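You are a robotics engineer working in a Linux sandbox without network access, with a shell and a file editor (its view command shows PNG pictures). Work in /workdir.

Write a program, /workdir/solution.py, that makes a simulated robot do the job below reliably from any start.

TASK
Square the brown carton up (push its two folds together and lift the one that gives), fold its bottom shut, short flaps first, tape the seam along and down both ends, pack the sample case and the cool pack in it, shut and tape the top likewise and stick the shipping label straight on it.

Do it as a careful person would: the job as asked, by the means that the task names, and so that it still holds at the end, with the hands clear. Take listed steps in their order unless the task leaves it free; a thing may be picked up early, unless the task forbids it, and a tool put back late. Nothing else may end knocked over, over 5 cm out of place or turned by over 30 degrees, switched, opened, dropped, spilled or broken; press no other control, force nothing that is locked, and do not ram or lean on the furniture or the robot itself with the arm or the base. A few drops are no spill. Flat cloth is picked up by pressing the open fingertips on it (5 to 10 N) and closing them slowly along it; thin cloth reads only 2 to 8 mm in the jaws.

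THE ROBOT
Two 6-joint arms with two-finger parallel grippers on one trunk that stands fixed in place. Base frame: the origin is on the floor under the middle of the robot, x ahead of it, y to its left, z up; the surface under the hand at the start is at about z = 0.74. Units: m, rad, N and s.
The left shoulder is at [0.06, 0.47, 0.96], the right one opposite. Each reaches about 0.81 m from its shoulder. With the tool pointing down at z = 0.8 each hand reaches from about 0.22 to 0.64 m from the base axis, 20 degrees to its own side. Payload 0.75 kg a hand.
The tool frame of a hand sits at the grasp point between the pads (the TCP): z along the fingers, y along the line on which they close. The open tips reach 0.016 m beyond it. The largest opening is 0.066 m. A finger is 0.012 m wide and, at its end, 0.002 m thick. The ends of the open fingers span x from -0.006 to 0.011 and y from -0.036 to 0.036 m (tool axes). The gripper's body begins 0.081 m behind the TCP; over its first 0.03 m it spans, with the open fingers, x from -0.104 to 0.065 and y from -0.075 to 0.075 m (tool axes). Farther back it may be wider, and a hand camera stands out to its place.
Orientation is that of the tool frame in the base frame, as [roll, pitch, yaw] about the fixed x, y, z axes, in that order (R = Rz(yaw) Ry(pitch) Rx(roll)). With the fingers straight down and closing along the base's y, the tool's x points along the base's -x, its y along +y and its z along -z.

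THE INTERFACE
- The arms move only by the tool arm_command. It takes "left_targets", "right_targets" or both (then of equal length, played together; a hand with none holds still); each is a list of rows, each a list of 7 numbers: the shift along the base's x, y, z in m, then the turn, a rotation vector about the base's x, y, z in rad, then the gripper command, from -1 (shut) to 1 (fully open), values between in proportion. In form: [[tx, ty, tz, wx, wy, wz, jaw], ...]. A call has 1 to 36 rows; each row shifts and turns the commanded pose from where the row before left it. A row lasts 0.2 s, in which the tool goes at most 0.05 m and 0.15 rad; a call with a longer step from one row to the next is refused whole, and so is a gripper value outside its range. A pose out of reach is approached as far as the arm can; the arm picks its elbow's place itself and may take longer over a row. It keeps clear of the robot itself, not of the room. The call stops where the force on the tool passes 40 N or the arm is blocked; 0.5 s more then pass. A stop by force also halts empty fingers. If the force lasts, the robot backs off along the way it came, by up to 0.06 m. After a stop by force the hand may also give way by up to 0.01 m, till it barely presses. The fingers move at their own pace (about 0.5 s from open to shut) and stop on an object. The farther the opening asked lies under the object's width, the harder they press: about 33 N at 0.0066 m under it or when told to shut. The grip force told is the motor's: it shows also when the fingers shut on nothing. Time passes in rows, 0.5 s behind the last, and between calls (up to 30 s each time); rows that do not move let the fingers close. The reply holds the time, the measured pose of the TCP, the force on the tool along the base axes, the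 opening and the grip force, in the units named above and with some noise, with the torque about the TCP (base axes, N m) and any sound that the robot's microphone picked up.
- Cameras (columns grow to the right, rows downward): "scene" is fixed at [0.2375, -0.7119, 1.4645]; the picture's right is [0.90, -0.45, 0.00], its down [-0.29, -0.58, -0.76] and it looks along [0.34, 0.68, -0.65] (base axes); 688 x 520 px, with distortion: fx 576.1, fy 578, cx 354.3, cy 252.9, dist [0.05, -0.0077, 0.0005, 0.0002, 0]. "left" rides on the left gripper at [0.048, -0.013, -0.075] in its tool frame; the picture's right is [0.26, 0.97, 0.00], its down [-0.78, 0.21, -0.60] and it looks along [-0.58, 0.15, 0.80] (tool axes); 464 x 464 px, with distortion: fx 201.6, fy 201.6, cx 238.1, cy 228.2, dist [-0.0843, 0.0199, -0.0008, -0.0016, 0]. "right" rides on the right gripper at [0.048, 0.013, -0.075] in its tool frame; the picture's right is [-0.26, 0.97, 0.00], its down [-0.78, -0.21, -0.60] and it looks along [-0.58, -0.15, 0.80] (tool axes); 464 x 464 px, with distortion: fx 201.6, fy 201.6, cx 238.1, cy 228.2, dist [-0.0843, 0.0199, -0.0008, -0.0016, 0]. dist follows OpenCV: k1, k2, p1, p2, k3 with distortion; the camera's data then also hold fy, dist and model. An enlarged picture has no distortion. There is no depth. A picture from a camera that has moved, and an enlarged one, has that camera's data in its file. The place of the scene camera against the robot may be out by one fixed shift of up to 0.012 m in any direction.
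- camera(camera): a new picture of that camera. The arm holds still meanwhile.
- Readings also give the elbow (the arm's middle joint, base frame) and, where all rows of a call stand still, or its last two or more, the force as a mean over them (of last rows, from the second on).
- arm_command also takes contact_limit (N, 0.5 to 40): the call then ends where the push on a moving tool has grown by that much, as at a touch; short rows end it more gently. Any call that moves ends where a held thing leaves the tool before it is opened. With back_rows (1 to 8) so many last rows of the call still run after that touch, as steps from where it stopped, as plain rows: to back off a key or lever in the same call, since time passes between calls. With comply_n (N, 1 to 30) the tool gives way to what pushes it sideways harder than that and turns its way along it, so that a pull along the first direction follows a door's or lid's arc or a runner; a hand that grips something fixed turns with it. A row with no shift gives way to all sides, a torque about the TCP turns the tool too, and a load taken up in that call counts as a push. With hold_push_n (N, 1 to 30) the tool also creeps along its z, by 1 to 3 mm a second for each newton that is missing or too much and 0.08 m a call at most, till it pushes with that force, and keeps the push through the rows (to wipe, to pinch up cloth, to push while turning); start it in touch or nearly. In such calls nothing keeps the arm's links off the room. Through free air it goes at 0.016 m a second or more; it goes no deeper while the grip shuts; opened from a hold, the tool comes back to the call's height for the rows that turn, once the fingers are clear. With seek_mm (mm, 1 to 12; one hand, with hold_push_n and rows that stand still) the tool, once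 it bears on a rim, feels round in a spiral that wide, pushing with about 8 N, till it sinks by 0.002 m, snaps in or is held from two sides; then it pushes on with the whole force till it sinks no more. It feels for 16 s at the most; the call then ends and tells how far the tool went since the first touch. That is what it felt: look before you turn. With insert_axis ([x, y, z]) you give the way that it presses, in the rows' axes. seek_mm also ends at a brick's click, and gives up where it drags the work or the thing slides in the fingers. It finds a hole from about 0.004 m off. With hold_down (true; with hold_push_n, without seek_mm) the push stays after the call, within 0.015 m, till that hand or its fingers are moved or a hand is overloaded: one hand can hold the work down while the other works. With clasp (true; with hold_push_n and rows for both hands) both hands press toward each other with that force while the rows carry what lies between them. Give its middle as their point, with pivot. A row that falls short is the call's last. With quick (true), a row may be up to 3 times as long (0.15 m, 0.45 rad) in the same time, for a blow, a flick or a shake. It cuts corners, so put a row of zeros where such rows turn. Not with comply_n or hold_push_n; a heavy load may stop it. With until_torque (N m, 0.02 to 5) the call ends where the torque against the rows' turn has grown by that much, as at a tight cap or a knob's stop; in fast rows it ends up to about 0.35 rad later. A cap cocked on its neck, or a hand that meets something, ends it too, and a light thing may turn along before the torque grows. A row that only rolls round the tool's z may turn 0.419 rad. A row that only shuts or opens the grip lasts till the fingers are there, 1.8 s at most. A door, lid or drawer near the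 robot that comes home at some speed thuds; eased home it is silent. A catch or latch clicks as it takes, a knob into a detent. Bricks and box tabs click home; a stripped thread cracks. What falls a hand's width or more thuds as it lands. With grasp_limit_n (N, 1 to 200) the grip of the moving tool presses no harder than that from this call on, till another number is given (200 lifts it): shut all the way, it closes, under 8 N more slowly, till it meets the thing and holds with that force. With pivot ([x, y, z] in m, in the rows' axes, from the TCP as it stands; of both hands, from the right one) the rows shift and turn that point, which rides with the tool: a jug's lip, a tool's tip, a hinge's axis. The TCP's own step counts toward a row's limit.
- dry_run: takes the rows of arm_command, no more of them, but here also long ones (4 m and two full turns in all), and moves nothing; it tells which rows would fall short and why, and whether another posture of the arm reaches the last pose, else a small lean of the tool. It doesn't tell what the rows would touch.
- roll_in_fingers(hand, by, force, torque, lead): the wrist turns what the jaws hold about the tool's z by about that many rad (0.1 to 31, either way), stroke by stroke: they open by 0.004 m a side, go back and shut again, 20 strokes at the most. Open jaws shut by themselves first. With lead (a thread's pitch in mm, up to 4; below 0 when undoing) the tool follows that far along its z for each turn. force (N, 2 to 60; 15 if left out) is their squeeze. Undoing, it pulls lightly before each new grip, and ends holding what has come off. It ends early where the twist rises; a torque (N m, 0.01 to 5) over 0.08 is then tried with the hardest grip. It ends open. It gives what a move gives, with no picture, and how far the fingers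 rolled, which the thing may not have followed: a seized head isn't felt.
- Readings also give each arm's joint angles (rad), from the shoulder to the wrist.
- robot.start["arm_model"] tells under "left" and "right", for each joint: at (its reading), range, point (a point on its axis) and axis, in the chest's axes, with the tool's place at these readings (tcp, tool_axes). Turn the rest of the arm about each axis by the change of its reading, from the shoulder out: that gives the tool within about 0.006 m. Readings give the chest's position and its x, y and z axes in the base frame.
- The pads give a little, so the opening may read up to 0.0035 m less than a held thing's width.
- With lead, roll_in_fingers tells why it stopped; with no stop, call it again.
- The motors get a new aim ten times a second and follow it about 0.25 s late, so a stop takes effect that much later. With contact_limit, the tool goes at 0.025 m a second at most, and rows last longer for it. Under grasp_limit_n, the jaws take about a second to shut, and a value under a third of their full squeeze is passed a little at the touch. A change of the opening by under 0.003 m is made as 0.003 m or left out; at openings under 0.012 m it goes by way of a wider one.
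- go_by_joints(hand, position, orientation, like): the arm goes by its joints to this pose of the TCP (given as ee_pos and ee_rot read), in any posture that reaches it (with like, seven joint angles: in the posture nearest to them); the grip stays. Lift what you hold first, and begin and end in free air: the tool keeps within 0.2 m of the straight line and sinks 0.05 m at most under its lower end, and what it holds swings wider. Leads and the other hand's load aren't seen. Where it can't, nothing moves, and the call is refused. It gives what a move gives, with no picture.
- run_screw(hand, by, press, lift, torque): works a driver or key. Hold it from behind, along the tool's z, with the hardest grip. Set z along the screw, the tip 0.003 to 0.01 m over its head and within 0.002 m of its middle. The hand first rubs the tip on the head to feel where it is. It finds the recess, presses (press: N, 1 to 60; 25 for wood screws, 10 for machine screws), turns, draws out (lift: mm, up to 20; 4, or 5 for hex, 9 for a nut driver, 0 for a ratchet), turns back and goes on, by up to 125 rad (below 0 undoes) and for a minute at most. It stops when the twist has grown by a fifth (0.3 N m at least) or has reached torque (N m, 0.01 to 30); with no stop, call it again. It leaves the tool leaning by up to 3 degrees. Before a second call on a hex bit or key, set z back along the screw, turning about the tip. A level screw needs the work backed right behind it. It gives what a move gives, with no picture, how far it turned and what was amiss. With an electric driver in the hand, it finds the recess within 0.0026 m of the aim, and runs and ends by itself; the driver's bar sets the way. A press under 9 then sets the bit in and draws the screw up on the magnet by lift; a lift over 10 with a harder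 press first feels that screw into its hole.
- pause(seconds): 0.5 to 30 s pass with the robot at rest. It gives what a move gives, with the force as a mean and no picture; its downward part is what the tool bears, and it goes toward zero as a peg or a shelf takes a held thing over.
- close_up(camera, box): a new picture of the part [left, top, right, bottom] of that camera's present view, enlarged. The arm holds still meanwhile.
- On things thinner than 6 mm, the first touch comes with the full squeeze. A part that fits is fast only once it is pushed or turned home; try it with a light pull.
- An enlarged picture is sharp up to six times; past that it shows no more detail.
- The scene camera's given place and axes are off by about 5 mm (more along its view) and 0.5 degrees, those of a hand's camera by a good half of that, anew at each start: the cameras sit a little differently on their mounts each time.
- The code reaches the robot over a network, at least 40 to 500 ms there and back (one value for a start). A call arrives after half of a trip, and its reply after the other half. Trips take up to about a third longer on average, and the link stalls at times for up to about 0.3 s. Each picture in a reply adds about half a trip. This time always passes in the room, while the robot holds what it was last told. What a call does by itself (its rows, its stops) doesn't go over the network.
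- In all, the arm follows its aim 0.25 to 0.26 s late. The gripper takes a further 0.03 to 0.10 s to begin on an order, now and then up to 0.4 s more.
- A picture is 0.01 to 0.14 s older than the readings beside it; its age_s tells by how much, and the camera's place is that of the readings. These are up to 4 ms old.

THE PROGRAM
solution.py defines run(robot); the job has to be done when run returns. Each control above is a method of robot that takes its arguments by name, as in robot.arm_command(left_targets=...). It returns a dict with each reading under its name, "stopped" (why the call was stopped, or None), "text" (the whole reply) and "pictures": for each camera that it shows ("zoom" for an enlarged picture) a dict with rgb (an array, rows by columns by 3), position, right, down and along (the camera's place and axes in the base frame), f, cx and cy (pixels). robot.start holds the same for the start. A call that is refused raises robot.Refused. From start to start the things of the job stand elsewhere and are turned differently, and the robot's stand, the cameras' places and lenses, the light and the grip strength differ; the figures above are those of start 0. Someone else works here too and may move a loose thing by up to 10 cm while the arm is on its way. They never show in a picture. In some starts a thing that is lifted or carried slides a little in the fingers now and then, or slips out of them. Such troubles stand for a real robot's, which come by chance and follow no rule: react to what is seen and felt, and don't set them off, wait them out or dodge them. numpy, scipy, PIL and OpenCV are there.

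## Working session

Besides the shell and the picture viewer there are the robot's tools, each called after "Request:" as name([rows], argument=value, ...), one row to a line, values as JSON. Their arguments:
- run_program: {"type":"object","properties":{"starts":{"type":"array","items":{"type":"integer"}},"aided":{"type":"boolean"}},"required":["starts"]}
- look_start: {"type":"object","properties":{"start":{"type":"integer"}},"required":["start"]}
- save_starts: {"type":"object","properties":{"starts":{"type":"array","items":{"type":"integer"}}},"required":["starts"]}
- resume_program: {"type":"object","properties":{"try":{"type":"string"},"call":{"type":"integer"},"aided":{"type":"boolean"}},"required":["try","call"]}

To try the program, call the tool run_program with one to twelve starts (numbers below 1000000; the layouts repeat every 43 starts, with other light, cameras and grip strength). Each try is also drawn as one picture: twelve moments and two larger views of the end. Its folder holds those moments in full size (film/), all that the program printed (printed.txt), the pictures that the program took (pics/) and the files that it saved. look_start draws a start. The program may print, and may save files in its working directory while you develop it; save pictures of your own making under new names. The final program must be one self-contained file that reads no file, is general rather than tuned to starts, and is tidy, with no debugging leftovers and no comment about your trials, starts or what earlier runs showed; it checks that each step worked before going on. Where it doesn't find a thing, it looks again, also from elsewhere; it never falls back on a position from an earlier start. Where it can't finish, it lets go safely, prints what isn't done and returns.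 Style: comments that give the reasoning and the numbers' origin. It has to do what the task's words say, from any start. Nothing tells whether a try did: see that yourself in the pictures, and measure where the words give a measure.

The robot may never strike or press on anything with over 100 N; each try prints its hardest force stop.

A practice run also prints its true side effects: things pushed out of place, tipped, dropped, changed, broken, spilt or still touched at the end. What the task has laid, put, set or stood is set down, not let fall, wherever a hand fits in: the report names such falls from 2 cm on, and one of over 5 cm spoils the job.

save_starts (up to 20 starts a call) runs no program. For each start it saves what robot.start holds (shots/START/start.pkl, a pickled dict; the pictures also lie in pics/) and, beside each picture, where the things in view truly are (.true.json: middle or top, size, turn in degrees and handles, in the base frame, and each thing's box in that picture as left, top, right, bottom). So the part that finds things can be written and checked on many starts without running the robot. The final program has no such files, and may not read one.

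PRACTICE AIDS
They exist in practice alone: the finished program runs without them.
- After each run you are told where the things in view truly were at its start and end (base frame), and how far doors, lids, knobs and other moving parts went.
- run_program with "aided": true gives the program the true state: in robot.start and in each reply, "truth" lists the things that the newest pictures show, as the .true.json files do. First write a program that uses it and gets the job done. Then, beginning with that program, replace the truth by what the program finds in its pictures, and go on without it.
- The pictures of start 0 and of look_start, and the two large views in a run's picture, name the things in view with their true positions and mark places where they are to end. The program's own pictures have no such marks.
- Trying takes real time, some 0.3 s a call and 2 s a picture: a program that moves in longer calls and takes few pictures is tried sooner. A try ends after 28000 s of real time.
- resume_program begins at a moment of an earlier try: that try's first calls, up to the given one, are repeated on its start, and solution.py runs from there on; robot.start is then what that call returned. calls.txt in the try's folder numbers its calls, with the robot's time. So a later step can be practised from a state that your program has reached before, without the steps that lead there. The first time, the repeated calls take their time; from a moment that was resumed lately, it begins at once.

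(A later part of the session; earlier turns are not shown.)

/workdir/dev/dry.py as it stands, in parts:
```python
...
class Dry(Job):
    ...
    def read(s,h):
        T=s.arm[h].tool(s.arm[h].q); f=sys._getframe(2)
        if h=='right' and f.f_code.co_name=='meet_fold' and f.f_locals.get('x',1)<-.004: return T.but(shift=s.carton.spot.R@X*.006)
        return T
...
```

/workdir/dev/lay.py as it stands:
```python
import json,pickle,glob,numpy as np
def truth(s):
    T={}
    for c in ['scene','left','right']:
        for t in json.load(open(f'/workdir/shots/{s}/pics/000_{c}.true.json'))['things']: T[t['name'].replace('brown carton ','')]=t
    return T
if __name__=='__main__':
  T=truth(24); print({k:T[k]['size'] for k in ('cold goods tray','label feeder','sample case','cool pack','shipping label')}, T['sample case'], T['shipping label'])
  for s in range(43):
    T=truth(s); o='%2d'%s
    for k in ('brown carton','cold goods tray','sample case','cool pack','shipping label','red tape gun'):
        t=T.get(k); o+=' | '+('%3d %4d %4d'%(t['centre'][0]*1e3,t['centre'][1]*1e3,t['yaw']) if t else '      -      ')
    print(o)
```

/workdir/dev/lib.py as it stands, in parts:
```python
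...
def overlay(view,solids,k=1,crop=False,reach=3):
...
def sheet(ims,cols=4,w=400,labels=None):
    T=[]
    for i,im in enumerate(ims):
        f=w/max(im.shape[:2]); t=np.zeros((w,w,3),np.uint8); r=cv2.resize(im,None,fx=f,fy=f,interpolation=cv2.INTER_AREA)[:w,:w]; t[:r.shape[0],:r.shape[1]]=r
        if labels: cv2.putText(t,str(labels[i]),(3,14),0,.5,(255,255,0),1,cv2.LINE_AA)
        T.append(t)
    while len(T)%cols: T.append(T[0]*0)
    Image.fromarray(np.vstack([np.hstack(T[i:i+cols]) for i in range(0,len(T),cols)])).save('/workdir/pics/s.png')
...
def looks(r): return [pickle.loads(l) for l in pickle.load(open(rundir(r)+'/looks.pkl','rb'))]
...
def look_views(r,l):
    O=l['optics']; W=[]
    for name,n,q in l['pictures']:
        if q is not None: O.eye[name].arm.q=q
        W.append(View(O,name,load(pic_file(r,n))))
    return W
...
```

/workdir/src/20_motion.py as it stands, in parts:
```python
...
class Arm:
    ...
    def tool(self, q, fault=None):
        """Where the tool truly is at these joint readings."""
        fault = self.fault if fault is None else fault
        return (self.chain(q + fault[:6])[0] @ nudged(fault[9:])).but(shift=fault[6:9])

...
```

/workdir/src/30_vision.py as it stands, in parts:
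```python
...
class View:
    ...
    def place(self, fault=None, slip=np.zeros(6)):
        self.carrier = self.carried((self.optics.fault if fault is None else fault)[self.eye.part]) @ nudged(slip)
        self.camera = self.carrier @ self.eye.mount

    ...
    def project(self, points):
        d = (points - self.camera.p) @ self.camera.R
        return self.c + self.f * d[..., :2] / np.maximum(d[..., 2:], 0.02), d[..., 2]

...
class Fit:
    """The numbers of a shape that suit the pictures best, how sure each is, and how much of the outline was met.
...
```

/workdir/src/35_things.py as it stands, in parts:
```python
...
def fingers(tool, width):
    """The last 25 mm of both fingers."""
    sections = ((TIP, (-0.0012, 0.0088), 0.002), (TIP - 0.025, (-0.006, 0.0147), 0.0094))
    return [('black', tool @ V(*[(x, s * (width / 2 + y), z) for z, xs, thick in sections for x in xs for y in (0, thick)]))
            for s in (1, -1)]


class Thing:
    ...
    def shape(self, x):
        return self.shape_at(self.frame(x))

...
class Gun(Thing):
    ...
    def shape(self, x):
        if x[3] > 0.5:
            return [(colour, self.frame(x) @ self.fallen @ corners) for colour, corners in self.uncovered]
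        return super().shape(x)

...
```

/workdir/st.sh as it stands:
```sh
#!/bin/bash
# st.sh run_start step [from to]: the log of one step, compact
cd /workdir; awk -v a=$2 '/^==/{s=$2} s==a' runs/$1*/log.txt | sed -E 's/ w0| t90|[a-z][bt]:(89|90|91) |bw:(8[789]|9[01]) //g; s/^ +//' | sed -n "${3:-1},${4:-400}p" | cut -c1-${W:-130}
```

```bash
cd /workdir; cat src/50_carton.py; ./st.sh 114_start3157 1 | head -50
```

```text
# ---------------------------------------------------------------- opening, turning and shifting the carton

# Where the carton is closed and taped, its seam pointing at the robot: farther off the gun does not reach the far
# wall, nearer by it has no room between the near wall and the trunk.
BENCH = placed(0.385, -0.135, TABLE, rad(-2))
# There, but turned so that each hand can come straight at one of its ends.
ASKEW = placed(0.375, -0.13, TABLE, rad(-75))
# The crease about which the right wall rises, in the axes of the flat carton.
HINGE = V(0.1, 0, 0.004)
# Where the flat carton is pressed on to drag it: in its middle, and 3 cm inside its right end.
FLAT_MIDDLE, FLAT_END = WIDTH / 2, 0.22
# How the carton is opened: its corner angle, the left hand's push, the right one's toward it and along the wall (N).
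OPENING = ((2, 6, 8, 0), (10, 13, 15, 0), (22, 11, 13, 0), (40, 4, 5, 2), (48, 2, 2, 4), (80, 2, 2, 4), (92, 3, 2, 7))


def left_stop(roll, x, z, corner, force=0):
    """The shut left fingers as a stop at the left fold, in the axes of the flat carton. They lean out of the way
    of the wall as that rises, and push a little downward so as not to ride over the fold."""
    tilt = np.interp(corner, (40, 80, 92), (20, 40, 50))
    return tip_at(V(x, 0, z), rx(rad(roll)) @ lean(tilt, 0, -1), SHUT, force * V(1, 0, -0.2))


def claw_at(x, z, push=ZERO):
    """The outer finger of the open right hand at the right fold. It leans, as the fold opens only under an edge."""
    R = lean(22, 180) @ rz(-SQUARE)
    return tip_at(V(x, 0, z) - 0.033 * R[:, 1] * np.sign(R[0, 1]), R, OPEN, push)


def lifting(hinge, corner, slide=0, squeeze=0, down=0, beyond=0):
    """The claw on the arc of the right fold: it pushes toward the left fold, and along the wall to stay hooked in."""
    wall = V(np.cos(rad(corner)), 0, np.sin(rad(corner)))
    x, _, z = hinge + slide * X + (WIDTH + beyond) * wall
    return claw_at(x, z, -squeeze * unit(LENGTH * X + WIDTH * wall) - down * wall)


def squaring_ways(slide, corner):
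    """The ways that each hand may take if the carton slides this far to make room for the left one."""
    stops = ((-0.12, 0.09, corner), (-0.118, 0.002, corner), (slide - 0.115, 0.016, 92), (slide - 0.13, 0.05, 90), (slide - 0.17, 0.12, 86))
    outside = lifting(HINGE + 0.02 * X, corner)
    return dict(left={roll: [left_stop(roll, *stop) for stop in stops] for roll in (0, -16, 16)},
                right={0: [outside.but(shift=0.08 * Z), outside.but(shift=-0.007 * Z), lifting(HINGE, max(corner, 40)),
                           lifting(HINGE, 92, slide), lifting(HINGE, 134, slide)]})


def turning_path(start, end, corners, lift):
    """Poses from one stance to another; in between, the corners keep so far off the table, and clear of the trunk."""
    between = [start.toward(end, f) for f in np.linspace(0, 1, 7)]
    return [start] + [pose.but(shift=V(max(0, TRUNK_FRONT - x), 0, TABLE + lift - z))
                      for pose in between for x, _, z in [(pose @ corners).min(0)]] + [end]


class CartonWork(Cell):
    claw_height = 0.0005        # how much higher than planned the claw first meets the right fold

    def take_stock(self):
        """After a mishap, see from several sides which state the carton is in."""
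        carton, views, fits = self.carton, [self.view(name) for name in CAMERAS], []
        for h in HANDS:
            if not self.arm[h].held:
                views += filter(None, [self.view_from_elsewhere(h, carton.pose.p, 0.35)])
                self.rest(h)
        for state in carton.variants():
            carton.state = state
            fits.append((self.measure(carton, views), carton.state))
        # A later variant has more freedom, so it has to fit clearly better.
        best = max(share for share, _ in fits)
        carton.state = next(state for share, state in fits if share >= best - 0.03)
        if best:
            carton.former = []

    def clearance(self, spots):
        """How far the carton would be from the other things at these spots; what is lower than 15 mm does not count."""
        outline = np.vstack([corners for _, corners in self.carton.shape(self.carton.x)])
        low, high = [f(self.carton.spot.inv() @ outline, 0) for f in (np.min, np.max)]
        rim = V(*[(x, y, 0.015) for x in np.linspace(low[0], high[0], 7) for y in np.linspace(low[1], high[1], 7)])
        return self.gaps([(spot @ rim, np.zeros(len(rim))) for spot in spots], [self.carton]).min()

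    def squaring_room(self, spot):
        """The margin that the hands have for squaring the carton at a spot, and the slide that gives it."""
        if self.gaps([(spot @ V((-0.118, 0, 0.015), (-0.13, 0, 0.015)), np.zeros(2))], [self.carton])[0] < 0.005:
            return -1, 0        # the left fingertips would not get down to the table
        return max(((min(max(self.rate(h, [spot @ pose for pose in way], [self.carton])[0] for way in ways.values())
                         for h, ways in squaring_ways(slide, deg(self.carton.x[3])).items()), slide) for slide in (0.08, 0.11, 0.04, 0)),
                   key=lambda t: min(t[0], 0.12))

    def lay_out(self):
        """Turn and drag the flat carton to where both hands have room to work on it, unless it lies there."""
        for _ in range(5):
            here = self.carton.spot
            best = (self.squaring_room(here)[0] + 0.04, here, here)
            turns = [placed(*here.p, yaw) for yaw in rad((-95, -85, -75)) if abs(yaw - here.yaw) > rad(7)]
            turns = [turned for turned in turns if any(self.rate('right', [here @ pose for pose in way], [self.carton])[0] > 0
                                                       for way in self.dragging_ways(turned, FLAT_END).values())]
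            routes = [(turned, placed(x, here.p[1] + dy, TABLE, turned.yaw)) for turned in [here] + turns
                      for x in np.arange(max(0.33, self.edge + 0.05), 0.44, 0.02) for dy in np.arange(-0.06, 0.07, 0.02)]
            for turned, spot in sorted(routes, key=lambda route: 3 * apart(here, route[0]) + apart(*route)):
                if best[0] < 0.13 and self.clearance(dense([here, turned, spot])[1:]) > min(0.005, self.clearance([here]) - 0.002):
                    best = max(best, (self.squaring_room(spot)[0] - 0.02 * (turned is not here), turned, spot), key=lambda t: t[0])
            _, turned, spot = best
            if spot is here:
                return
            self.drag(*((spot, FLAT_MIDDLE) if turned is here else (turned, FLAT_END)))

    def dragging_ways(self, spot, x):
        """The ways, in the carton's axes, on which the right hand may press it flat at x and take it to a spot."""
        here, corner = self.carton.spot, self.carton.x[3]
        risen = WIDTH * V(np.cos(corner) - 1, 0, np.sin(corner))
        bearing = deg(np.arctan2(*(here @ (x * X) - self.arm['right'].shoulder)[1::-1]) - here.yaw)
        presses = [tip_at(V(x, y, 0.012), lean(tilt, bearing, -1), OPEN) for y in (0, -0.04) for tilt in (10, 25, 35)]
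        return dict(enumerate([press.but(shift=risen + 0.085 * Z), press, here.inv() @ spot @ press] for press in presses))

    def drag(self, spot, x):
        """The fingertips grip card better than the table does, so it follows them: straight if they press on its
        middle, and round its middle if they press on its end."""
        carton, ways = self.carton, self.dragging_ways(spot, x)
        above, press, _ = ways[self.approach(carton, lambda: carton.spot, right=ways)['right']]
        self.settle(dict(right=carton.spot @ above.but(shift=-0.06 * Z)))
        self.confirm(carton)
        self.settle(dict(right=carton.spot @ press.but(shift=0.015 * Z)))
        press = press.but(shift=self.feel(dict(right=carton.spot @ press))['right'] * Z)
        self.bear(dict(right=[carton.spot.toward(spot, f) @ press.but(push=-12 * Z) for f in (0, 0.15, 0.4, 0.7, 1, 1)]), 7, jam=0.04)
        self.move(dict(right=[spot @ press, spot @ above]))
        carton.put(spot)
        carton.expect(corner=(min(deg(carton.x[3]), 40), deg(carton.x[3]) / 3))
        self.find(carton)

    def square(self):
        """Push the two folds together and lift the right one, then fold it well over so that it springs back square."""
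        carton = self.carton
        if carton.x[3] > rad(80):
            return
        if carton.x[3] < rad(12) or self.squaring_room(carton.spot)[0] < 0:
            self.lay_out()
        room, slide = self.squaring_room(carton.spot)
        if room < TIGHT:
            raise Trouble('there is no room to square the carton')
        roll = self.approach(carton, lambda: carton.spot, **squaring_ways(slide, deg(carton.x[3])))['left']
        spot, start, stop_at = carton.spot, max(2, deg(carton.x[3])), partial(left_stop, roll)
        outside = lifting(HINGE + 0.02 * X, start)

        def go(step, **ways):
            self.move({h: [spot @ pose for pose in way] for h, way in ways.items()}, step=step)

        def off(h, pose):
            return spot.inv() @ (self.read(h) @ (TIP * Z)) - pose @ (TIP * Z)

        def tips():
            return off('left', stop_at(0, 0, start)), off('right', claw_at(0, 0))

        def meet_fold(height):
            """Nudge the carton against the left hand. More than a touch would bend the arm off the fold's height."""
            self.settle(dict(left=spot @ stop_at(-0.118, low, start), right=spot @ outside.but(shift=(height + 0.005) * Z)), step=0.008)
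            rise = 0
            for x in (0.015, 0.008, 0.002, -0.002, -0.005, -0.008, -0.011, -0.014, -0.017):
                pose = lifting(HINGE + V(x, 0, height), start)
                go(0.005, right=[pose.but(shift=rise * Z)])
                lag = off('right', pose)
                rise -= 0.7 * lag[2]
                if x < 0 and lag[0] - tips()[0][0] - 0.118 > 0.0045:
                    return True
            return False

        def open_to(corners):
            ways = dict(left=[], right=[])
            for corner in corners:
                push, squeeze, down = [np.interp(max(corner, 2 * start - 4), *np.transpose(OPENING)[[0, k]]) for k in (1, 2, 3)]
                moved = slide * np.interp(corner, (max(40, start), 84), (0, 1))
                ways['left'].append(stop_at(x + moved, low + np.interp(corner, (40, 48, 80, 92), (0, 0.006, 0.01, 0.014)), corner, push))
                ways['right'].append(lifting(hinge, corner, moved, squeeze, down))
            go(0.005 if corners[-1] < 30 else 0.01, **ways)

        # The folds are only 7 mm thick, so the hands feel for the table.
        self.settle(dict(left=spot @ stop_at(-0.118, 0.02, start), right=spot @ outside.but(shift=0.012 * Z)))
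        self.confirm(carton)
        felt = self.feel(dict(left=spot @ stop_at(-0.118, 0, start), **dict(right=spot @ claw_at(0.265, 0)) if start < 6 else {}))
        low, height = felt['left'] + 0.0005, felt.get('right', 0) + self.claw_height
        if max(abs(low), abs(height)) > 0.008:
            raise Trouble('the fingers did not come down on the table beside the carton')
        # Met above its hinge while the left one is met below, the right fold is the one that gives.
        for _ in range(5):
            go(0.008, left=[stop_at(-0.118, low + 0.008, start)], right=[outside.but(shift=(height + 0.012) * Z)])
            self.trim(*HANDS)
            if not meet_fold(height):
                height -= 0.003
                continue
            left, right = tips()
            x, hinge = left[0], V(right[0] - WIDTH * np.cos(rad(start)), 0, HINGE[2] + height)
            open_to([start, min(start + 8, 86), min(start + 20, 90)])
            # The folds come 6 mm closer as it opens, and more if it stood open; far more means that a tip has slid over.
            closer = norm(left - right) - norm(np.subtract(*tips()))
            if closer > 0.018 + 0.03 * np.sin(rad(start)):
                self.claw_height -= 0.001
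                raise Trouble('a fingertip has slid over its fold')
            if closer > 0.0035:
                break
            open_to([start])
            height += 0.002
        else:
            raise Trouble('neither fold gives')
        open_to([corner for corner in (40, 48, 56, 64, 72, 80, 86, 92) if corner > min(start + 20, 90)])
        # Once the left hand is gone, only the claw's weight on the upright wall keeps the carton from sliding away.
        hinge = hinge + off('right', lifting(hinge, 92, slide))[2] * Z
        go(0.005, right=[lifting(hinge, 94, slide, 2, 9)])
        go(0.015, left=squaring_ways(slide, start)['left'][roll][-2:] + [stop_at(slide - 0.22, 0.24, 60)],
           right=[lifting(hinge, corner, slide, 1, 8) for corner in (98, 103)])
        go(0.01, right=[lifting(hinge, corner, slide, 1, 5) for corner in (110, 118, 126, 134)])
        self.pause(8)       # the creases set with time
        go(0.01, right=[lifting(hinge, corner, slide, beyond=beyond) for corner, beyond in (
            (126, 0.002), (116, 0.003), (106, 0.004), (96, 0.006), (86, 0.012), (76, 0.03), (72, 0.08))])
        carton.put(spot.but(shift=spot.R @ X * (slide - 0.007)))
        carton.expect(corner=(90, 20))
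        if not self.look(carton) or abs(carton.x[3] - SQUARE) > rad(10):
            raise Trouble('the carton has not opened up square')

    def clasp(self, stance, spots, wall, lift=0.015):
        """Clasp the carton between the shut fingertips of both hands and take it into a stance, at most a quarter turn
        away, at the first of the spots that leaves the hands room. wall is the one that faces left."""
        carton = self.carton
        (box, half), = carton.bounds()
        corners = carton.pose.inv() @ box @ block(ZERO, half)
        outward = dict(left=OUTWARD[wall], right=-OUTWARD[wall])

        def path(spot):
            return turning_path(carton.pose, carton.frame(np.r_[spot.p[:2], spot.yaw, carton.x[3:]], stance), corners, lift)

        def clasps(h, spot):
            # The fingers point at the wall's middle and, half way through the turn, downward.
            n, poses = outward[h], path(spot)
            down = frame(n, x=-poses[len(poses) // 2].R[2])[:, 0]
            # The open tube is held off its middle, so that the squeeze works against its springing flat.
            aside = -0.01 * Z if wall == LEFT else 0.006 * n[0] * Y
            for slant, swing, side in product((35, 25, 45), (0, -15, 15, -30, 30), (-1, 1)):
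                toward = rot(n * rad(swing)) @ down
                R = frame(toward * np.sin(rad(slant)) - n * np.cos(rad(slant)), x=side * toward)
                if slant < 40 or side < 0:
                    yield tip_at(n * (REACH[wall] + BOARD / 2) + aside - leading_corner(R, n), R)

        def way(h, clasp, spot):
            clear, poses = clasp.but(shift=0.03 * outward[h]), path(spot)
            return [(poses[0] @ clear).but(shift=0.06 * Z), poses[0] @ clear] + [pose @ clasp for pose in poses[::2]] + [poses[-1] @ clear]

        best = (-np.inf, None, None)
        for spot in spots:
            if self.clearance([spot]) > min(0, self.clearance([carton.spot]) - 0.002):
                rated = {h: max(((self.rate(h, way(h, c, spot), [carton])[0], c) for c in clasps(h, spot)), key=lambda t: min(t[0], 0.15))
                         for h in HANDS}
                best = max(best, (min(room for room, _ in rated.values()), spot, rated), key=lambda t: t[0])
                if best[0] > 0.1:
                    break
        _, spot, rated = best
        if not rated:
            raise Trouble('there is no room to turn the carton')
        clasp = {h: rated[h][1] for h in HANDS}
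        self.approach(carton, lambda: carton.pose, **{h: {0: [carton.pose.inv() @ p for p in way(h, clasp[h], spot)]} for h in HANDS})
        poses = path(spot)
        self.settle({h: [poses[0] @ clasp[h].but(shift=gap * outward[h]) for gap in (0.03, 0.015)] for h in HANDS})
        self.confirm(carton)
        poses, carton.former = path(spot), [carton.state]
        carton.put(spot)
        carton.expect(stance)
        # 6 N hold the carton against turning between the tips; more would shear it.
        pressed = {h: clasp[h].but(push=-6 * outward[h]) for h in HANDS}
        self.move({h: poses[0] @ pressed[h] for h in HANDS}, step=0.005)
        self.move({h: [pose @ pressed[h] for pose in poses[1:]] for h in HANDS}, step=0.012, turn=0.07)
        self.move({h: [poses[-1] @ clasp[h].but(shift=gap * outward[h]) for gap in (0, 0.03)] for h in HANDS}, step=0.01)
        self.rest(*HANDS)
        if not self.look(carton):
            raise Trouble('the carton has not come along')
        carton.former = []

    def bottom_up(self):
        carton = self.carton
        if carton.stance == 'tube':
            self.square()
            here = placed(*carton.pose.p[:2], TABLE, carton.x[2])
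            carton.expect(corner=(deg(carton.x[3]), 10), upper=(0, 2), lower=(0, 2))
            spots = [ASKEW, here] + [here.toward(placed(0.37, y, TABLE, rad(-85)), 0.7) for y in (here.p[1], -0.13)]
            self.clasp('legs', [self.on_table(spot) for spot in spots], NEAR)

    def tip(self, stance):
        """One of the two quarter turns, toward the robot, that bring the taped bottom down."""
        carton = self.carton
        if carton.stance != stance:
            self.clasp(stance, [placed(0.39, y, TABLE, 0) for y in (-0.13, -0.11, -0.15, -0.09, -0.17, -0.07, -0.19, -0.05)], LEFT)
        if stance == 'over':
            carton.expect('upright', upper=(0, 3), lower=(90, 0.5))

    def shift(self, flap, spots, lift):
        """Take the carton through some spots by one of its standing flaps."""
        carton, n = self.carton, OUTWARD[flap]
        pinches = {(tilt, side): Pose(n * REACH[flap] + 0.04 * Z, rot(n * rad(tilt)) @ frame(-Z, y=side * n), jaw_for(0.035))
                   for tilt in (0, 20, -20) for side in (1, -1)}

        def path():
            return [spot.but(shift=(carton.rim.p[2] - TABLE + lift) * Z) for spot in dense([carton.spot] + spots, 2)]

        pinch = pinches[self.approach(carton, lambda: carton.rim, right={
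            choice: [pinch.but(shift=0.07 * Z), pinch] + [carton.rim.inv() @ pose @ pinch for pose in path()[::2]]
            for choice, pinch in pinches.items()})['right']]
        self.ease('right', carton.rim @ pinch)
        self.grip('right', SHUT, 20)
        if self.width('right') < 0.001:
            raise Trouble('the flap is not between the fingers')
        self.move(dict(right=[pose @ pinch.but(jaw=SHUT) for pose in path()]), step=0.012, turn=0.08)
        carton.put(spots[-1])
        self.settle(dict(right=carton.rim @ pinch.but(jaw=SHUT)), step=0.01)
        self.grip('right', pinch.jaw)
        self.move(dict(right=carton.rim @ pinch.but(shift=0.08 * Z)))
        self.rest('right')
        self.find(carton)

    def bring(self, goal, within=0.012, degrees=4):
        """On its legs the carton is lifted by a long flap and turned where it has room; upright it is slid by a short one.
        Folded flaps give no hold, so then it is clasped. Its place matters less sideways, and less with each try."""
        carton = self.carton
        for slack in (1, 1.2, 1.5, 2, 2):
            if norm((carton.x[:2] - goal.p[:2]) * (1, 0.7)) < slack * within and abs(carton.x[2] - goal.yaw) < slack * rad(degrees):
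                return
            if carton.upper[NEAR if carton.stance == 'upright' else RIGHT] > 15:
                self.clasp(carton.stance, [goal], LEFT, 0.015 * (carton.stance == 'legs'))
            elif carton.stance == 'upright':
                self.shift(NEAR, [goal], 0)
            elif abs(carton.x[2] - goal.yaw) < rad(20):
                self.shift(RIGHT, [goal], 0.015)
            else:
                turns = [[placed(*goal.p + dy * Y, a) for a in (carton.x[2], goal.yaw)] for dy in (0, 0.03, -0.03, 0.06, -0.06)]
                self.shift(RIGHT, max(turns, key=lambda spots: self.clearance(dense(spots, 6))) + [goal], 0.02)
        raise Trouble('the carton does not stay in its place')


== 1 square the carton up (call 19, t 30, real 35)
[23] saw carton slr 0.97/236 [406 -141] -70 [2 0 0 0 0] e[-1 -2] -0.1 | bw:2 
approach {'r': (0, 20)}
[24] mv |r[479 -350 799] e[1 -1 1] F[1 0 2] w66 C[407 -139 742] y-70 t0 bw:2 
[25] mv |r[478 -348 798] e[0 1 0] F[1 -1 2] w66 C[407 -139 742] y-70 t0 bw:2 
[28] saw carton slr 0.98/249 [406 -141] -70 [2 0 0 0 0] e[-1 -2] -0.1 | bw:2 
[29] mv |r[476 -347 780] e[-3 2 -2] F[0 0 1] w66 C[407 -139 742] y-70 t0 bw:2 
[30] mv |r[478 -348 781] e[-1 0 -2] F[2 1 -1] w66 C[407 -139 742] y-70 t0 bw:2 
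[31] mv |r[478 -349 785] e[0 -1 2] F[0 0 -3] w66 C[407 -139 742] y-70 t0 bw:2 
[32] mv |r[481 -349 777] e[3 0 4] F[-2 0 2] w66 C[407 -139 742] y-70 t0 bw:2 
[33] mv |r[483 -348 777] e[4 0 6] F[0 0 2] w66 C[407 -139 742] y-70 t0 bw:2 
[34] mv |r[475 -351 775] e[-3 -2 -3] F[1 0 -1] w66 C[407 -139 742] y-70 t0 bw:2 
[35] mv |r[465 -355 767] e[-5 -4 -10] F[6 0 -2] w66 C[408 -139 745] y-71 t2 bw:2 
[36] mv |r[454 -357 773] e[-3 -2 -5] F[6 2 -4] w66 C[410 -138 742] y-72 t0 bw:2 
[37] mv |r[437 -361 772] e[-3 -2 -5] F[5 2 -3] w66 C[410 -138 742] y-72 t0 bw:2 
[38] mv |r[420 -362 774] e[-3 -1 -3] F[4 1 -3] w66 C[410 -138 742] y-72 t0 bw:2 
[39] mv |r[420 -362 774] e[-3 -2 -4] F[5 1 -2] w66 C[410 -138 742] y-72 t0 bw:2 
[40] mv |r[427 -360 861] e[4 0 3] F[0 1 -3] w66 C[410 -138 742] y-72 t0 bw:2 
[43] saw carton slr 0.98/239 [409 -141] -73 [2 0 0 0 0] e[-1 -3] -0.7 | bw:2 
[47] saw carton slr 0.96/237 [409 -141] -73 [2 0 0 0 0] e[-1 -3] -0.8 | bw:2 
approach {'r': (0, 19)}
[48] mv |r[472 -352 799] e[0 -1 1] F[1 1 2] w66 C[410 -138 742] y-72 t0 bw:2 
[51] saw carton slr 0.99/252 [409 -141] -73 [2 0 0 0 0] e[-1 -3] -0.7 | bw:2 
[52] mv |r[471 -352 783] e[-1 -1 0] F[1 1 2] w66 C[410 -138 742] y-72 t0 bw:2 
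[53] mv |r[472 -352 775] e[0 0 1] F[1 0 2] w66 C[410 -138 742] y-72 t0 bw:2 
[54] mv |r[470 -352 771] e[-2 -1 0] F[-1 0 2] w66 C[410 -138 742] y-72 t0 bw:2 
[55] mv |r[471 -352 769] e[-1 0 0] F[1 -1 3] w66 C[410 -138 743] y-72 t1 bw:2 
[56] mv |r[471 -352 767] e[-1 -1 1] F[0 -1 3] w66 C[410 -138 745] y-72 t2 bw:2 
[57] mv |r[471 -352 766] e[0 0 3] F[-4 -1 10] w66 C[410 -138 745] y-72 t2 bw:2 
[58] mv |r[471 -352 766] e[0 0 5] F[-6 -2 15] w66 C[410 -138 745] y-72 t2 bw:2 
[59] mv |r[470 -353 766] e[-2 -1 0] F[4 1 8] w66 C[410 -138 745] y-72 t2 bw:2 
[60] mv |r[467 -354 767] e[2 -1 0] F[8 2 9] w66 C[410 -139 745] y-73 t2 bw:2 
[61] mv |r[455 -358 767] e[2 -2 0] F[8 1 8] w66 C[408 -140 745] y-75 t2 bw:2 
[62] mv |r[441 -360 767] e[1 -2 0] F[8 2 8] w66 C[405 -140 745] y-78 t2 bw:2 
[63] mv |r[427 -361 766] e[1 -2 0] F[7 1 9] w66 C[403 -140 745] y-81 t2 bw:2 
[64] mv |r[427 -361 767] e[1 -2 0] F[8 0 9] w66 C[402 -140 745] y-81 t2 bw:2 
[65] mv |r[426 -361 857] e[0 -1 0] F[0 0 -4] w66 C[403 -140 742] y-82 t0 bw:2 
[68] saw carton slr 0.99/239 [403 -142] -82 [2 0 0 0 0] e[0 -2] -0.3 | bw:2 
[72] saw carton slr 0.96/237 [403 -142] -82 [2 0 0 0 0] e[0 -2] -0.2 | bw:2 
approach {'r': (0, 25)}
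[73] mv |r[410 -215 798] e[-1 0 0] F[1 0 2] w66 C[403 -140 742] y-82 t0 bw:2 
[76] saw carton slr 0.97/210 [403 -142] -82 [2 0 0 0 0] e[0 -2] -0.2 | bw:2 
[77] mv |r[409 -215 782] e[-1 1 -1] F[0 0 2] w66 C[403 -140 742] y-82 t0 bw:2 
[78] mv |r[412 -215 783] e[1 0 0] F[-4 -3 2] w66 C[403 -140 742] y-82 t0 bw:2 
[79] mv |r[411 -216 781] e[0 0 -2] F[2 2 0] w66 C[403 -140 742] y-82 t0 bw:2 
[80] mv |r[411 -216 771] e[0 -1 -2] F[-1 0 2] w66 C[403 -140 742] y-82 t0 bw:2 
[81] mv |r[411 -216 771] e[1 0 -1] F[0 -1 3] w66 C[403 -140 742] y-82 t0 bw:2 
[82] mv |r[412 -215 770] e[1 0 1] F[-4 -2 10] w66 C[404 -139 742] y-82 t0 bw:2 
[83] mv |r[412 -215 770] e[1 0 4] F[-5 -3 15] w66 C[404 -139 742] y-82 t0 bw:2 
[84] mv |r[412 -215 770] e[1 0 0] F[5 4 10] w66 C[404 -139 742] y-82 t0 bw:2 
```

```bash
cd /workdir; W=170 ./st.sh 114_start3150 8 | head -40;  W=170 ./st.sh 114_start3148 8 | head -20; W=170 ./st.sh 114_start3148 9 | head -20; grep -h '^== \(8\|9\|10\) ' runs/114*/log.txt | sed 's/.*t \([0-9]*\),.*/\1/' | paste - - - | awk '{print $2-$1, $3-$2}' | tr '\n' ';'; echo;  grep -h '^== \(8\|9\|10\) ' runs/108*/log.txt runs/110_start3{097,099,100,104,111,117,125}/log.txt | sed 's/.*t \([0-9]*\),.*/\1/' | paste - - - | awk '{print $2-$1, $3-$2}' | tr '\n' ';'
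```

```text
== 8 tip the carton on its end (call 307, t 546, real 626)
[312] MISSED carton slr 0.54/135 0.54/135 0.54/135 0.54/135 
[320] saw carton lrs 0.93/317 [390 -134] -2 [88 90 90 90 90] e[0 -1 -1] 0.1 | bt:2 lb:93 rb:92 
[325] MISSED carton slr 0.60/145 0.60/145 0.60/145 0.60/145 
[333] saw carton lrs 0.91/302 [389 -134] -2 [88 90 90 90 90] e[-1 -1 -1] 0.0 | bt:2 lb:93 rb:92 
[338] MISSED carton slr 0.57/158 0.57/158 0.57/158 0.57/158 
[346] saw carton lrs 0.88/332 [390 -133] -2 [88 90 90 90 90] e[0 0 -1] 0.1 | bt:2 lb:93 rb:92 
[351] MISSED carton slr 0.58/154 0.58/154 0.58/154 0.58/154 
[359] saw carton lrs 0.93/321 [391 -134] -2 [88 90 90 89 90] e[1 -1 -1] 0.1 | bt:2 lb:93 rb:92 
Could not tip the carton on its end: the carton does not stay where it is seen.
RETRY 359 [0.25 0.25 0.25 0.25]
[359]  |l[305 176 1037] e[-2 2 1] F[1 -1 0] w66 |r[310 -352 1037] e[0 0 0] F[0 0 -3] w66 C[385 -207 864] y-2 bt:2 lb:93 rb:92 
[369] saw carton slrlr 0.94/410 [390 -133] -2 [88 90 90 89 90] e[0 0 -1] 0.0 | bt:2 lb:93 rb:92 
[369] saw carton slrlr 0.95/402 [390 -133] -2 [88 90 92 86 86] e[0 0 -1] 0.0 | bt:2 lb:93 rb:92 
[369] saw carton slrlr 0.95/402 [390 -134] -2 [88 90 92 86 86] e[0 -1 -1] 0.0 | bt:2 lb:93 rb:92 
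[369] saw carton slrlr 0.81/366 [390 -134] -2 [88 90 90 80 82] e[0 -1 -1] 0.0 | bt:2 lb:93 rb:92 
[374] saw carton slr 0.59/145 0.59/145 0.57/145 0.70/147 [390 -134] -2 [88 90 90 89 90] e[0 -1 -1] 0.0 | bt:2 lb:93 rb:92 
approach {'l': (0, 18), 'r': (0, 20)}
[380] MISSED carton slr 0.67/258 0.68/259 0.68/259 0.68/259 
[392] saw carton slr 0.92/201 [391 -129] 1 [88 90 90 89 90] e[0 0 0] -88.5 | bt:1 lb:92 
== 8 tip the carton on its end (call 315, t 628, real 701)
[322] saw carton slr 0.87/164 [392 -128] -2 [88 90 90 90 90] e[0 -5 -1] -0.0 | bt:2 lb:93 rb:93 
approach {'l': (0, 19), 'r': (0, 25)}
[328] saw carton slr 0.80/230 [392 -127] -2 [88 90 90 90 90] e[0 -4 -1] 0.1 | bt:2 lb:93 rb:93 
[342] saw carton slr 0.89/175 [396 -130] -1 [87 90 90 90 90] e[0 -4 0] 89.1 | bt:1 lb:92 
== 9 stand it upright (call 343, t 690, real 761)
[348] saw carton slr 0.90/197 [395 -130] -1 [87 90 90 90 90] e[-1 -5 0] 89.3 | bt:1 lb:92 
approach {'l': (0, 18), 'r': (0, 10)}
[354] saw carton slr 0.97/220 [395 -130] -1 [88 90 90 89 90] e[-1 -5 0] 89.1 | bt:1 lb:92 
[362] saw carton slr 0.89/165 [394 -152] -0 [87 90 90 89 90] e[-1 -5 0] -0.5 | bt:1 
48 51;49 53;584 63;47 51;53 57;62 54;273 58;51 59;48 57;240 47;84 55;
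42 44;96 58;52 56;49 47;43 46;47 131;43 51;grep: runs/108*/log.txt: No such file or directory
```

```bash
cd /workdir; W=190 ./st.sh 114_start3157 1 | sed -n '52,100p'; cat > /tmp/c.py <<'E'
exec(open('/workdir/dev/lib.py').read())
ims=[];lab=[]
for r in ('114_start3150','114_start3162','114_start3143'):
  L=[l for l in looks(r) if not l['ok'] and l['thing'].name=='carton' and l['thing'].stance=='legs' and l['thing'].x[6]>1.4]
  l=L[0]; W=look_views(r,l); c=l['thing']; f=Fit(c.shape,c.x,c.loose,W); print(r,l['n'],f.share,[ (w.eye.name,round(Fit(c.shape,c.x,c.loose,[w]).share,2)) for w in W])
  for w in W: w.place()
  for w in W: ims.append(overlay(w,c.shape(f.x),3,True)); lab.append(l['n'])
sheet(ims,3,400,lab)
E
python3 /tmp/c.py
```

```text
[86] mv |r[403 -219 770] e[5 -3 0] F[8 3 11] w66 C[397 -143 742] y-83 t0 bw:2 
[87] mv |r[393 -220 770] e[6 -4 0] F[8 2 12] w66 C[387 -144 742] y-83 t0 bw:2 
[88] mv |r[381 -220 769] e[3 -4 -1] F[8 2 11] w66 C[375 -144 742] y-82 t0 bw:2 
[89] mv |r[380 -220 769] e[3 -4 -1] F[7 0 12] w66 C[374 -144 742] y-82 t0 bw:2 
[90] mv |r[380 -216 858] e[2 0 0] F[0 0 -2] w66 C[374 -144 742] y-82 t0 bw:2 
[93] saw carton slr 0.97/223 [374 -146] -83 [2 0 0 0 0] e[0 -2] -0.6 | bw:2 
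[98] saw carton slr 0.99/313 [374 -146] -83 [2 0 0 0 0] e[0 -2] -0.7 | bw:2 
approach {'l': (0, 18), 'r': (0, 17)}
[99] mv |l[357 -25 776] e[-1 -1 1] F[0 -1 3] |r[406 -384 788] e[2 1 -1] F[2 -1 2] w66 C[374 -144 742] y-82 t0 bw:2 
[100] mv |l[356 -24 773] e[-2 0 -2] F[1 -1 2] |r[404 -386 786] e[0 -1 -2] F[4 -1 -3] w66 C[374 -144 742] y-82 t0 bw:2 
[101] mv |l[359 -22 773] e[1 1 -2] F[2 -4 -1] |r[404 -384 790] e[-1 0 1] F[4 1 -3] w66 C[374 -144 742] y-82 t0 bw:2 
[104] saw carton slr 0.97/307 [374 -146] -83 [2 0 0 0 0] e[0 -2] -0.7 | bw:2 
[105] mv |l[360 -22 763] e[2 2 2] F[0 2 5] |r[404 -383 776] e[-1 1 2] F[2 1 1] w66 C[374 -144 742] y-82 t0 bw:2 
[106] mv |l[360 -22 763] e[2 2 5] F[-3 5 8] |r[403 -383 773] e[-2 1 2] F[1 -1 2] w66 C[374 -144 742] y-82 t0 bw:2 
[107] mv |r[403 -383 771] e[-2 1 3] F[1 0 2] w66 C[374 -144 742] y-82 t0 bw:2 
[108] mv |r[403 -383 768] e[-2 1 3] F[1 0 2] w66 C[374 -144 742] y-82 t0 bw:2 
[109] mv |r[403 -383 768] e[-2 2 5] F[-3 -1 10] w66 C[374 -144 742] y-82 t0 bw:2 
Could not square the carton up: the fingers did not come down on the table beside the carton.
RETRY 109 [-0.04  0.17  0.18  0.18]
[109]  |l[360 -22 763] e[2 1 5] F[-2 5 8] |r[403 -383 768] e[-2 2 5] F[-3 -1 10] w66 C[374 -144 742] y-82 t0 bw:2 
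[123] saw carton slrlr 0.99/515 [374 -145] -83 [2 0 0 0 0] e[0 -1] -0.6 | bw:2 
[123] saw carton slrlr 0.99/514 [374 -145] -83 [2 0 0 0 0] e[0 -1] -0.6 | bw:2 
[123] saw carton slrlr 0.99/514 [374 -145] -83 [2 0 0 0 0] e[0 -1] -0.6 | bw:2 
[123] MISSED carton slrlr 0.32/174 0.25/152 0.28/172 0.34/188 
[128] saw carton slr 0.98/314 [373 -146] -83 [2 0 0 0 0] e[-1 -2] -0.6 | bw:2 
approach {'l': (0, 18), 'r': (0, 17)}
[129] mv |l[358 -23 772] e[0 0 -3] F[0 -2 2] |r[404 -384 789] e[0 0 1] F[2 0 2] w66 C[374 -144 742] y-82 t0 bw:2 
[130] mv |l[356 -22 771] e[-1 1 -4] F[4 -4 -3] C[374 -144 742] y-82 t0 bw:2 
[131] mv |l[357 -24 777] e[-1 -1 2] F[1 0 -4] C[374 -144 742] y-82 t0 bw:2 
[134] saw carton slr 0.99/318 [373 -145] -83 [2 0 0 0 0] e[-1 -1] -0.6 | bw:2 
[135] mv |l[358 -28 770] e[0 -4 9] F[0 2 2] |r[403 -383 775] e[-1 1 2] F[0 0 3] w66 C[374 -144 742] y-82 t0 bw:2 
[136] mv |l[358 -27 767] e[0 -4 8] F[-1 2 3] |r[403 -383 772] e[-1 1 2] F[1 0 3] w66 C[374 -144 742] y-82 t0 bw:2 
[137] mv |l[358 -27 764] e[0 -4 8] F[-1 2 2] |r[404 -383 770] e[-1 1 2] F[0 0 2] w66 C[374 -144 742] y-82 t0 bw:2 
[138] mv |l[358 -27 764] e[1 -4 10] F[-4 6 6] |r[404 -383 768] e[-1 1 2] F[-1 -1 6] w66 C[374 -144 742] y-82 t0 bw:2 
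[139] mv |r[404 -383 768] e[0 1 5] F[-3 -2 10] w66 C[374 -144 742] y-82 t0 bw:2 
Could not square the carton up: the fingers did not come down on the table beside the carton.
RETRY 139 [-0.03  0.17  0.18  0.18]
[139]  |l[358 -27 764] e[1 -4 10] F[-3 6 5] |r[404 -383 768] e[0 1 5] F[-3 -2 10] w66 C[374 -144 742] y-82 t0 bw:2 
[153] saw carton slrlr 1.00/503 [374 -145] -82 [2 0 0 0 0] e[0 -1] -0.5 | bw:2 
[153] saw carton slrlr 1.00/503 [374 -145] -83 [2 0 0 0 0] e[0 -1] -0.5 | bw:2 
[153] saw carton slrlr 1.00/502 [374 -145] -83 [2 0 0 0 0] e[0 -1] -0.5 | bw:2 
[153] MISSED carton slrlr 0.31/162 0.32/201 0.31/191 0.28/150 
[158] saw carton slr 0.98/309 [373 -146] -82 [2 0 0 0 0] e[-1 -2] -0.4 | bw:2 
approach {'l': (0, 18), 'r': (0, 16)}
[159] mv |l[358 -25 776] e[1 -2 1] F[-3 5 2] |r[405 -384 790] e[0 0 1] F[2 -1 2] w66 C[374 -144 742] y-82 t0 bw:2 
[160] mv |l[355 -21 770] e[-2 2 -6] F[5 -7 -3] C[374 -144 742] y-82 t0 bw:2 
[161] mv |l[358 -24 778] e[1 0 3] F[1 -1 -4] C[374 -144 742] y-82 t0 bw:2 
[164] saw carton slr 0.98/315 [373 -146] -83 [2 0 0 0 0] e[-1 -2] -0.5 | bw:2 
[165] mv |l[360 -26 769] e[3 -3 8] F[-2 4 3] |r[403 -383 772] e[-2 1 -1] F[-2 0 3] w66 C[374 -144 742] y-82 t0 bw:2 
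114_start3150 312 0.5421686746987951 [('scene', np.float64(0.96)), ('left', np.float64(0.28)), ('right', np.float64(0.26))]
114_start3162 345 0.5797101449275363 [('scene', np.float64(1.0)), ('left', np.float64(0.49)), ('right', np.float64(0.03))]
114_start3143 364 0.5568181818181818 [('scene', np.float64(1.0)), ('left', np.float64(0.6)), ('right', np.float64(0.0))]
```

View /workdir/pics/s.png

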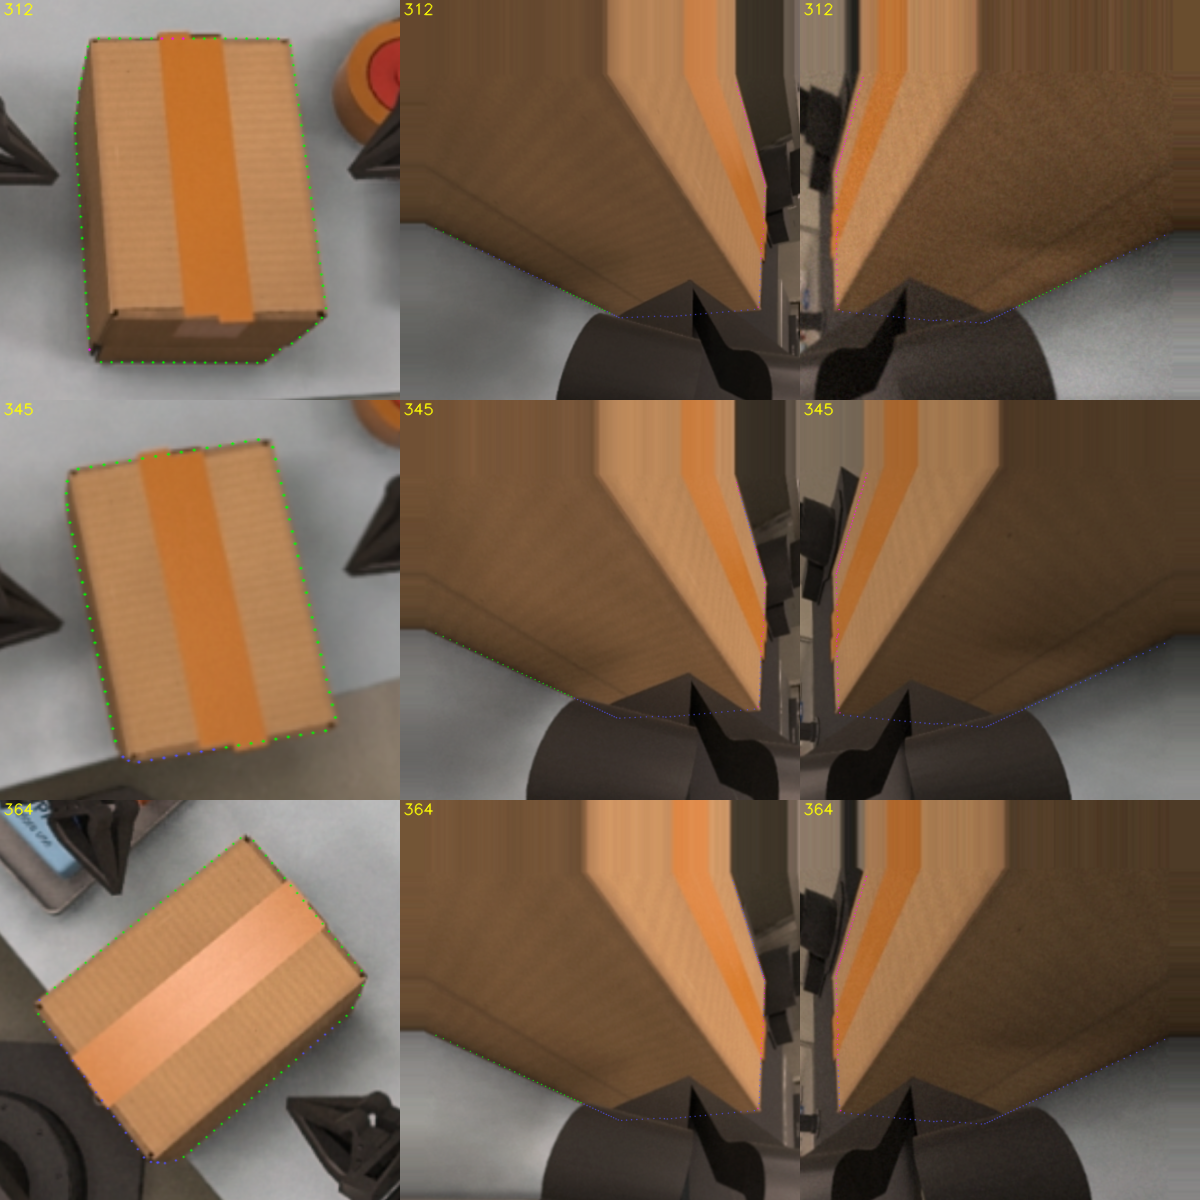

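```bash
cd /workdir; cat > /tmp/c.py <<'E'
exec(open('/workdir/dev/lib.py').read())
r='114_start3157'; ims=[];lab=[]
for l in looks(r):
  if l['n'] in (104,134):
    W=look_views(r,l); c=l['thing']
    for w in W:
        w.place()
        if w.eye.name=='right': continue
        sol=c.shape(c.x)
        im=overlay(w,sol,3)
        if w.eye.name=='left':
            for col,p in fingers(w.carrier,0.0):
                for uv in w.project(p)[0]: cv2.circle(im,tuple((uv*3).astype(int).tolist()),4,(255,255,0),-1)
            ims.append(im[500:1300,300:1100])
        else:
            a=l['optics'].eye['left'].arm; T=a.tool([q for n,_,q in l['pictures'] if n=='left'][0])
            for col,p in fingers(T,0.0):
                for uv in w.project(p)[0]: cv2.circle(im,tuple((uv*3).astype(int).tolist()),2,(255,255,0),-1)
            u,v=(w.project(T.p[None])[0][0]*3).astype(int); ims.append(im[v-150:v+150,u-150:u+150])
        lab.append(l['n'])
    print(l['optics'].fault[:15]*1e3, l['optics'].eye['left'].mount.p-l['optics'].eye['left'].told.p)
sheet(ims,2,500,lab)
E
python3 /tmp/c.py; grep -n -A22 'def feel' src/20_motion.py; sed -n 1,8p runs/114_start3157/log.txt; grep -A3 -B6 'Could not' runs/114_start3157/log.txt | grep mv | cut -c1-110 | tail -22
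```

```text
[  0.05  -6.08  -4.04  32.99  -5.42 -62.62  -0.31   9.26   2.1    0.57  -0.14  -0.55   1.07  -3.04   1.11] [ 0. -0.  0.]
[  1.32  -5.52  -4.    35.19  -6.18 -59.91   0.25  10.02   2.18   0.71  -0.01  -0.96  -0.37  -1.61   1.06] [ 0. -0.  0.]
258:    def feel(self, poses):
259-        """Come down on what lies within a centimetre of where each pose expects it, and tell how much higher it lies.
260-        The force is too uncertain to show a light touch, but the fingertips no longer follow."""
261-        heights, sinking = {h: np.inf for h in poses}, list(poses)
262-        for z in np.arange(0.006, -0.015, -0.0025):
263-            self.move({h: poses[h].but(shift=z * Z) for h in sinking}, step=0.004)
264-            before, heights = heights, {h: (self.read(h) @ (TIP * Z) - poses[h] @ (TIP * Z))[2] for h in poses}
265-            sinking = [h for h in sinking if before[h] - heights[h] > 0.0005 or heights[h] < z + 0.001]
266-            if not sinking:
267-                return heights
268-        raise Trouble('the %s hand does not come down on anything' % sinking[0])
269-
270-    def swing(self, h, qs, jaw):
271-        """Go through free air by a close series of joint angles. Rows cannot take the wrist through its straight
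272-        position, so the robot's own joint move is used for that stretch."""
273-        arm, way = self.arm[h], []
274-        for q in qs:
275-            if abs(q[4]) < 0.2 and q is not qs[-1]:
276-                continue
277-            if q[4] * (way[-1] if way else arm.q)[4] > 0:
278-                way.append(q)
279-                continue
280-            if way:
== 0 find the things (call 0, t 0, real 0)
  [5] saw carton s 0.97/116 [410 -131] -70 [2 0 0 0 0] e[3 8] 0.1 | bw:2 
  [19] saw carton slrlllrrr 0.99/1077 [407 -141] -70 [2 0 0 0 0] e[0 -2] 0.0 | bw:2 
  [19] saw cool pack slrlllrrr 1.00/98 [385 149] -82 e[1 0 0] -0.9
  [19] saw sample case slrlllrrr 0.99/134 [488 163] -82 e[1 -2 0] -0.7
  [19] saw tape gun slrlllrrr 0.97/468 [498 -486] 22 e[-2 -2 0] -0.4
  [19] saw shipping label slrlllrrr 0.83/187 [644 70] 11 e[0 -4 0] -0.5
== 1 square the carton up (call 19, t 30, real 35)
  [108] mv |r[403 -383 768] e[-2 1 3] F[1 0 2] w66 C[374 -144 742] y-82 t0 bw:2 
  [109] mv |r[403 -383 768] e[-2 2 5] F[-3 -1 10] w66 C[374 -144 742] y-82 t0 bw:2 
  [135] mv |l[358 -28 770] e[0 -4 9] F[0 2 2] w0 |r[403 -383 775] e[-1 1 2] F[0 0 3] w66 C[374 -144 742] y-82 
  [136] mv |l[358 -27 767] e[0 -4 8] F[-1 2 3] w0 |r[403 -383 772] e[-1 1 2] F[1 0 3] w66 C[374 -144 742] y-82
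  [137] mv |l[358 -27 764] e[0 -4 8] F[-1 2 2] w0 |r[404 -383 770] e[-1 1 2] F[0 0 2] w66 C[374 -144 742] y-82
  [138] mv |l[358 -27 764] e[1 -4 10] F[-4 6 6] w0 |r[404 -383 768] e[-1 1 2] F[-1 -1 6] w66 C[374 -144 742] y
  [139] mv |r[404 -383 768] e[0 1 5] F[-3 -2 10] w66 C[374 -144 742] y-82 t0 bw:2 
  [161] mv |l[358 -24 778] e[1 0 3] F[1 -1 -4] w0 C[374 -144 742] y-82 t0 bw:2 
  [165] mv |l[360 -26 769] e[3 -3 8] F[-2 4 3] w0 |r[403 -383 772] e[-2 1 -1] F[-2 0 3] w66 C[374 -144 742] y-
  [166] mv |l[360 -26 767] e[3 -3 9] F[-2 3 2] w0 |r[403 -383 769] e[-2 1 -2] F[-2 0 2] w66 C[374 -144 742] y-
  [167] mv |l[360 -26 763] e[3 -3 7] F[-3 4 4] w0 |r[403 -383 768] e[-2 1 -1] F[-4 -2 9] w66 C[374 -144 742] y
  [168] mv |l[360 -26 763] e[3 -3 10] F[-3 5 6] w0 |r[403 -383 767] e[-2 1 2] F[-7 -1 17] w65 C[374 -144 742] 
  [190] mv |l[358 -24 776] e[2 0 1] F[-3 4 1] w0 C[374 -144 742] y-82 t0 bw:2 
  [194] mv |l[359 -24 763] e[2 0 2] F[-5 6 4] w0 |r[405 -384 773] e[0 1 -1] F[1 -1 2] w66 C[374 -144 742] y-82
  [195] mv |l[360 -24 763] e[3 -1 5] F[-5 9 8] w0 |r[405 -383 770] e[0 1 0] F[0 0 2] w66 C[374 -144 742] y-82 
  [196] mv |r[405 -383 768] e[-1 1 0] F[0 -1 4] w66 C[374 -144 742] y-82 t0 bw:2 
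  [197] mv |r[405 -383 768] e[0 1 2] F[-3 -2 10] w66 C[374 -144 742] y-82 t0 bw:2 
  [223] mv |l[359 -24 763] e[1 -1 2] F[-6 10 9] w0 |r[405 -382 775] e[0 1 2] F[0 0 2] w66 C[374 -144 742] y-82
  [224] mv |l[359 -25 763] e[2 -2 5] F[-7 9 9] w0 |r[405 -382 772] e[0 2 2] F[0 1 3] w66 C[374 -144 742] y-82 
  [225] mv |r[405 -382 769] e[0 1 1] F[0 0 2] w66 C[374 -144 742] y-82 t0 bw:2 
  [226] mv |r[406 -383 768] e[1 1 2] F[-1 -1 3] w66 C[374 -144 742] y-82 t0 bw:2 
  [227] mv |r[406 -383 768] e[1 1 4] F[-2 -2 10] w66 C[374 -144 742] y-82 t0 bw:2 
```

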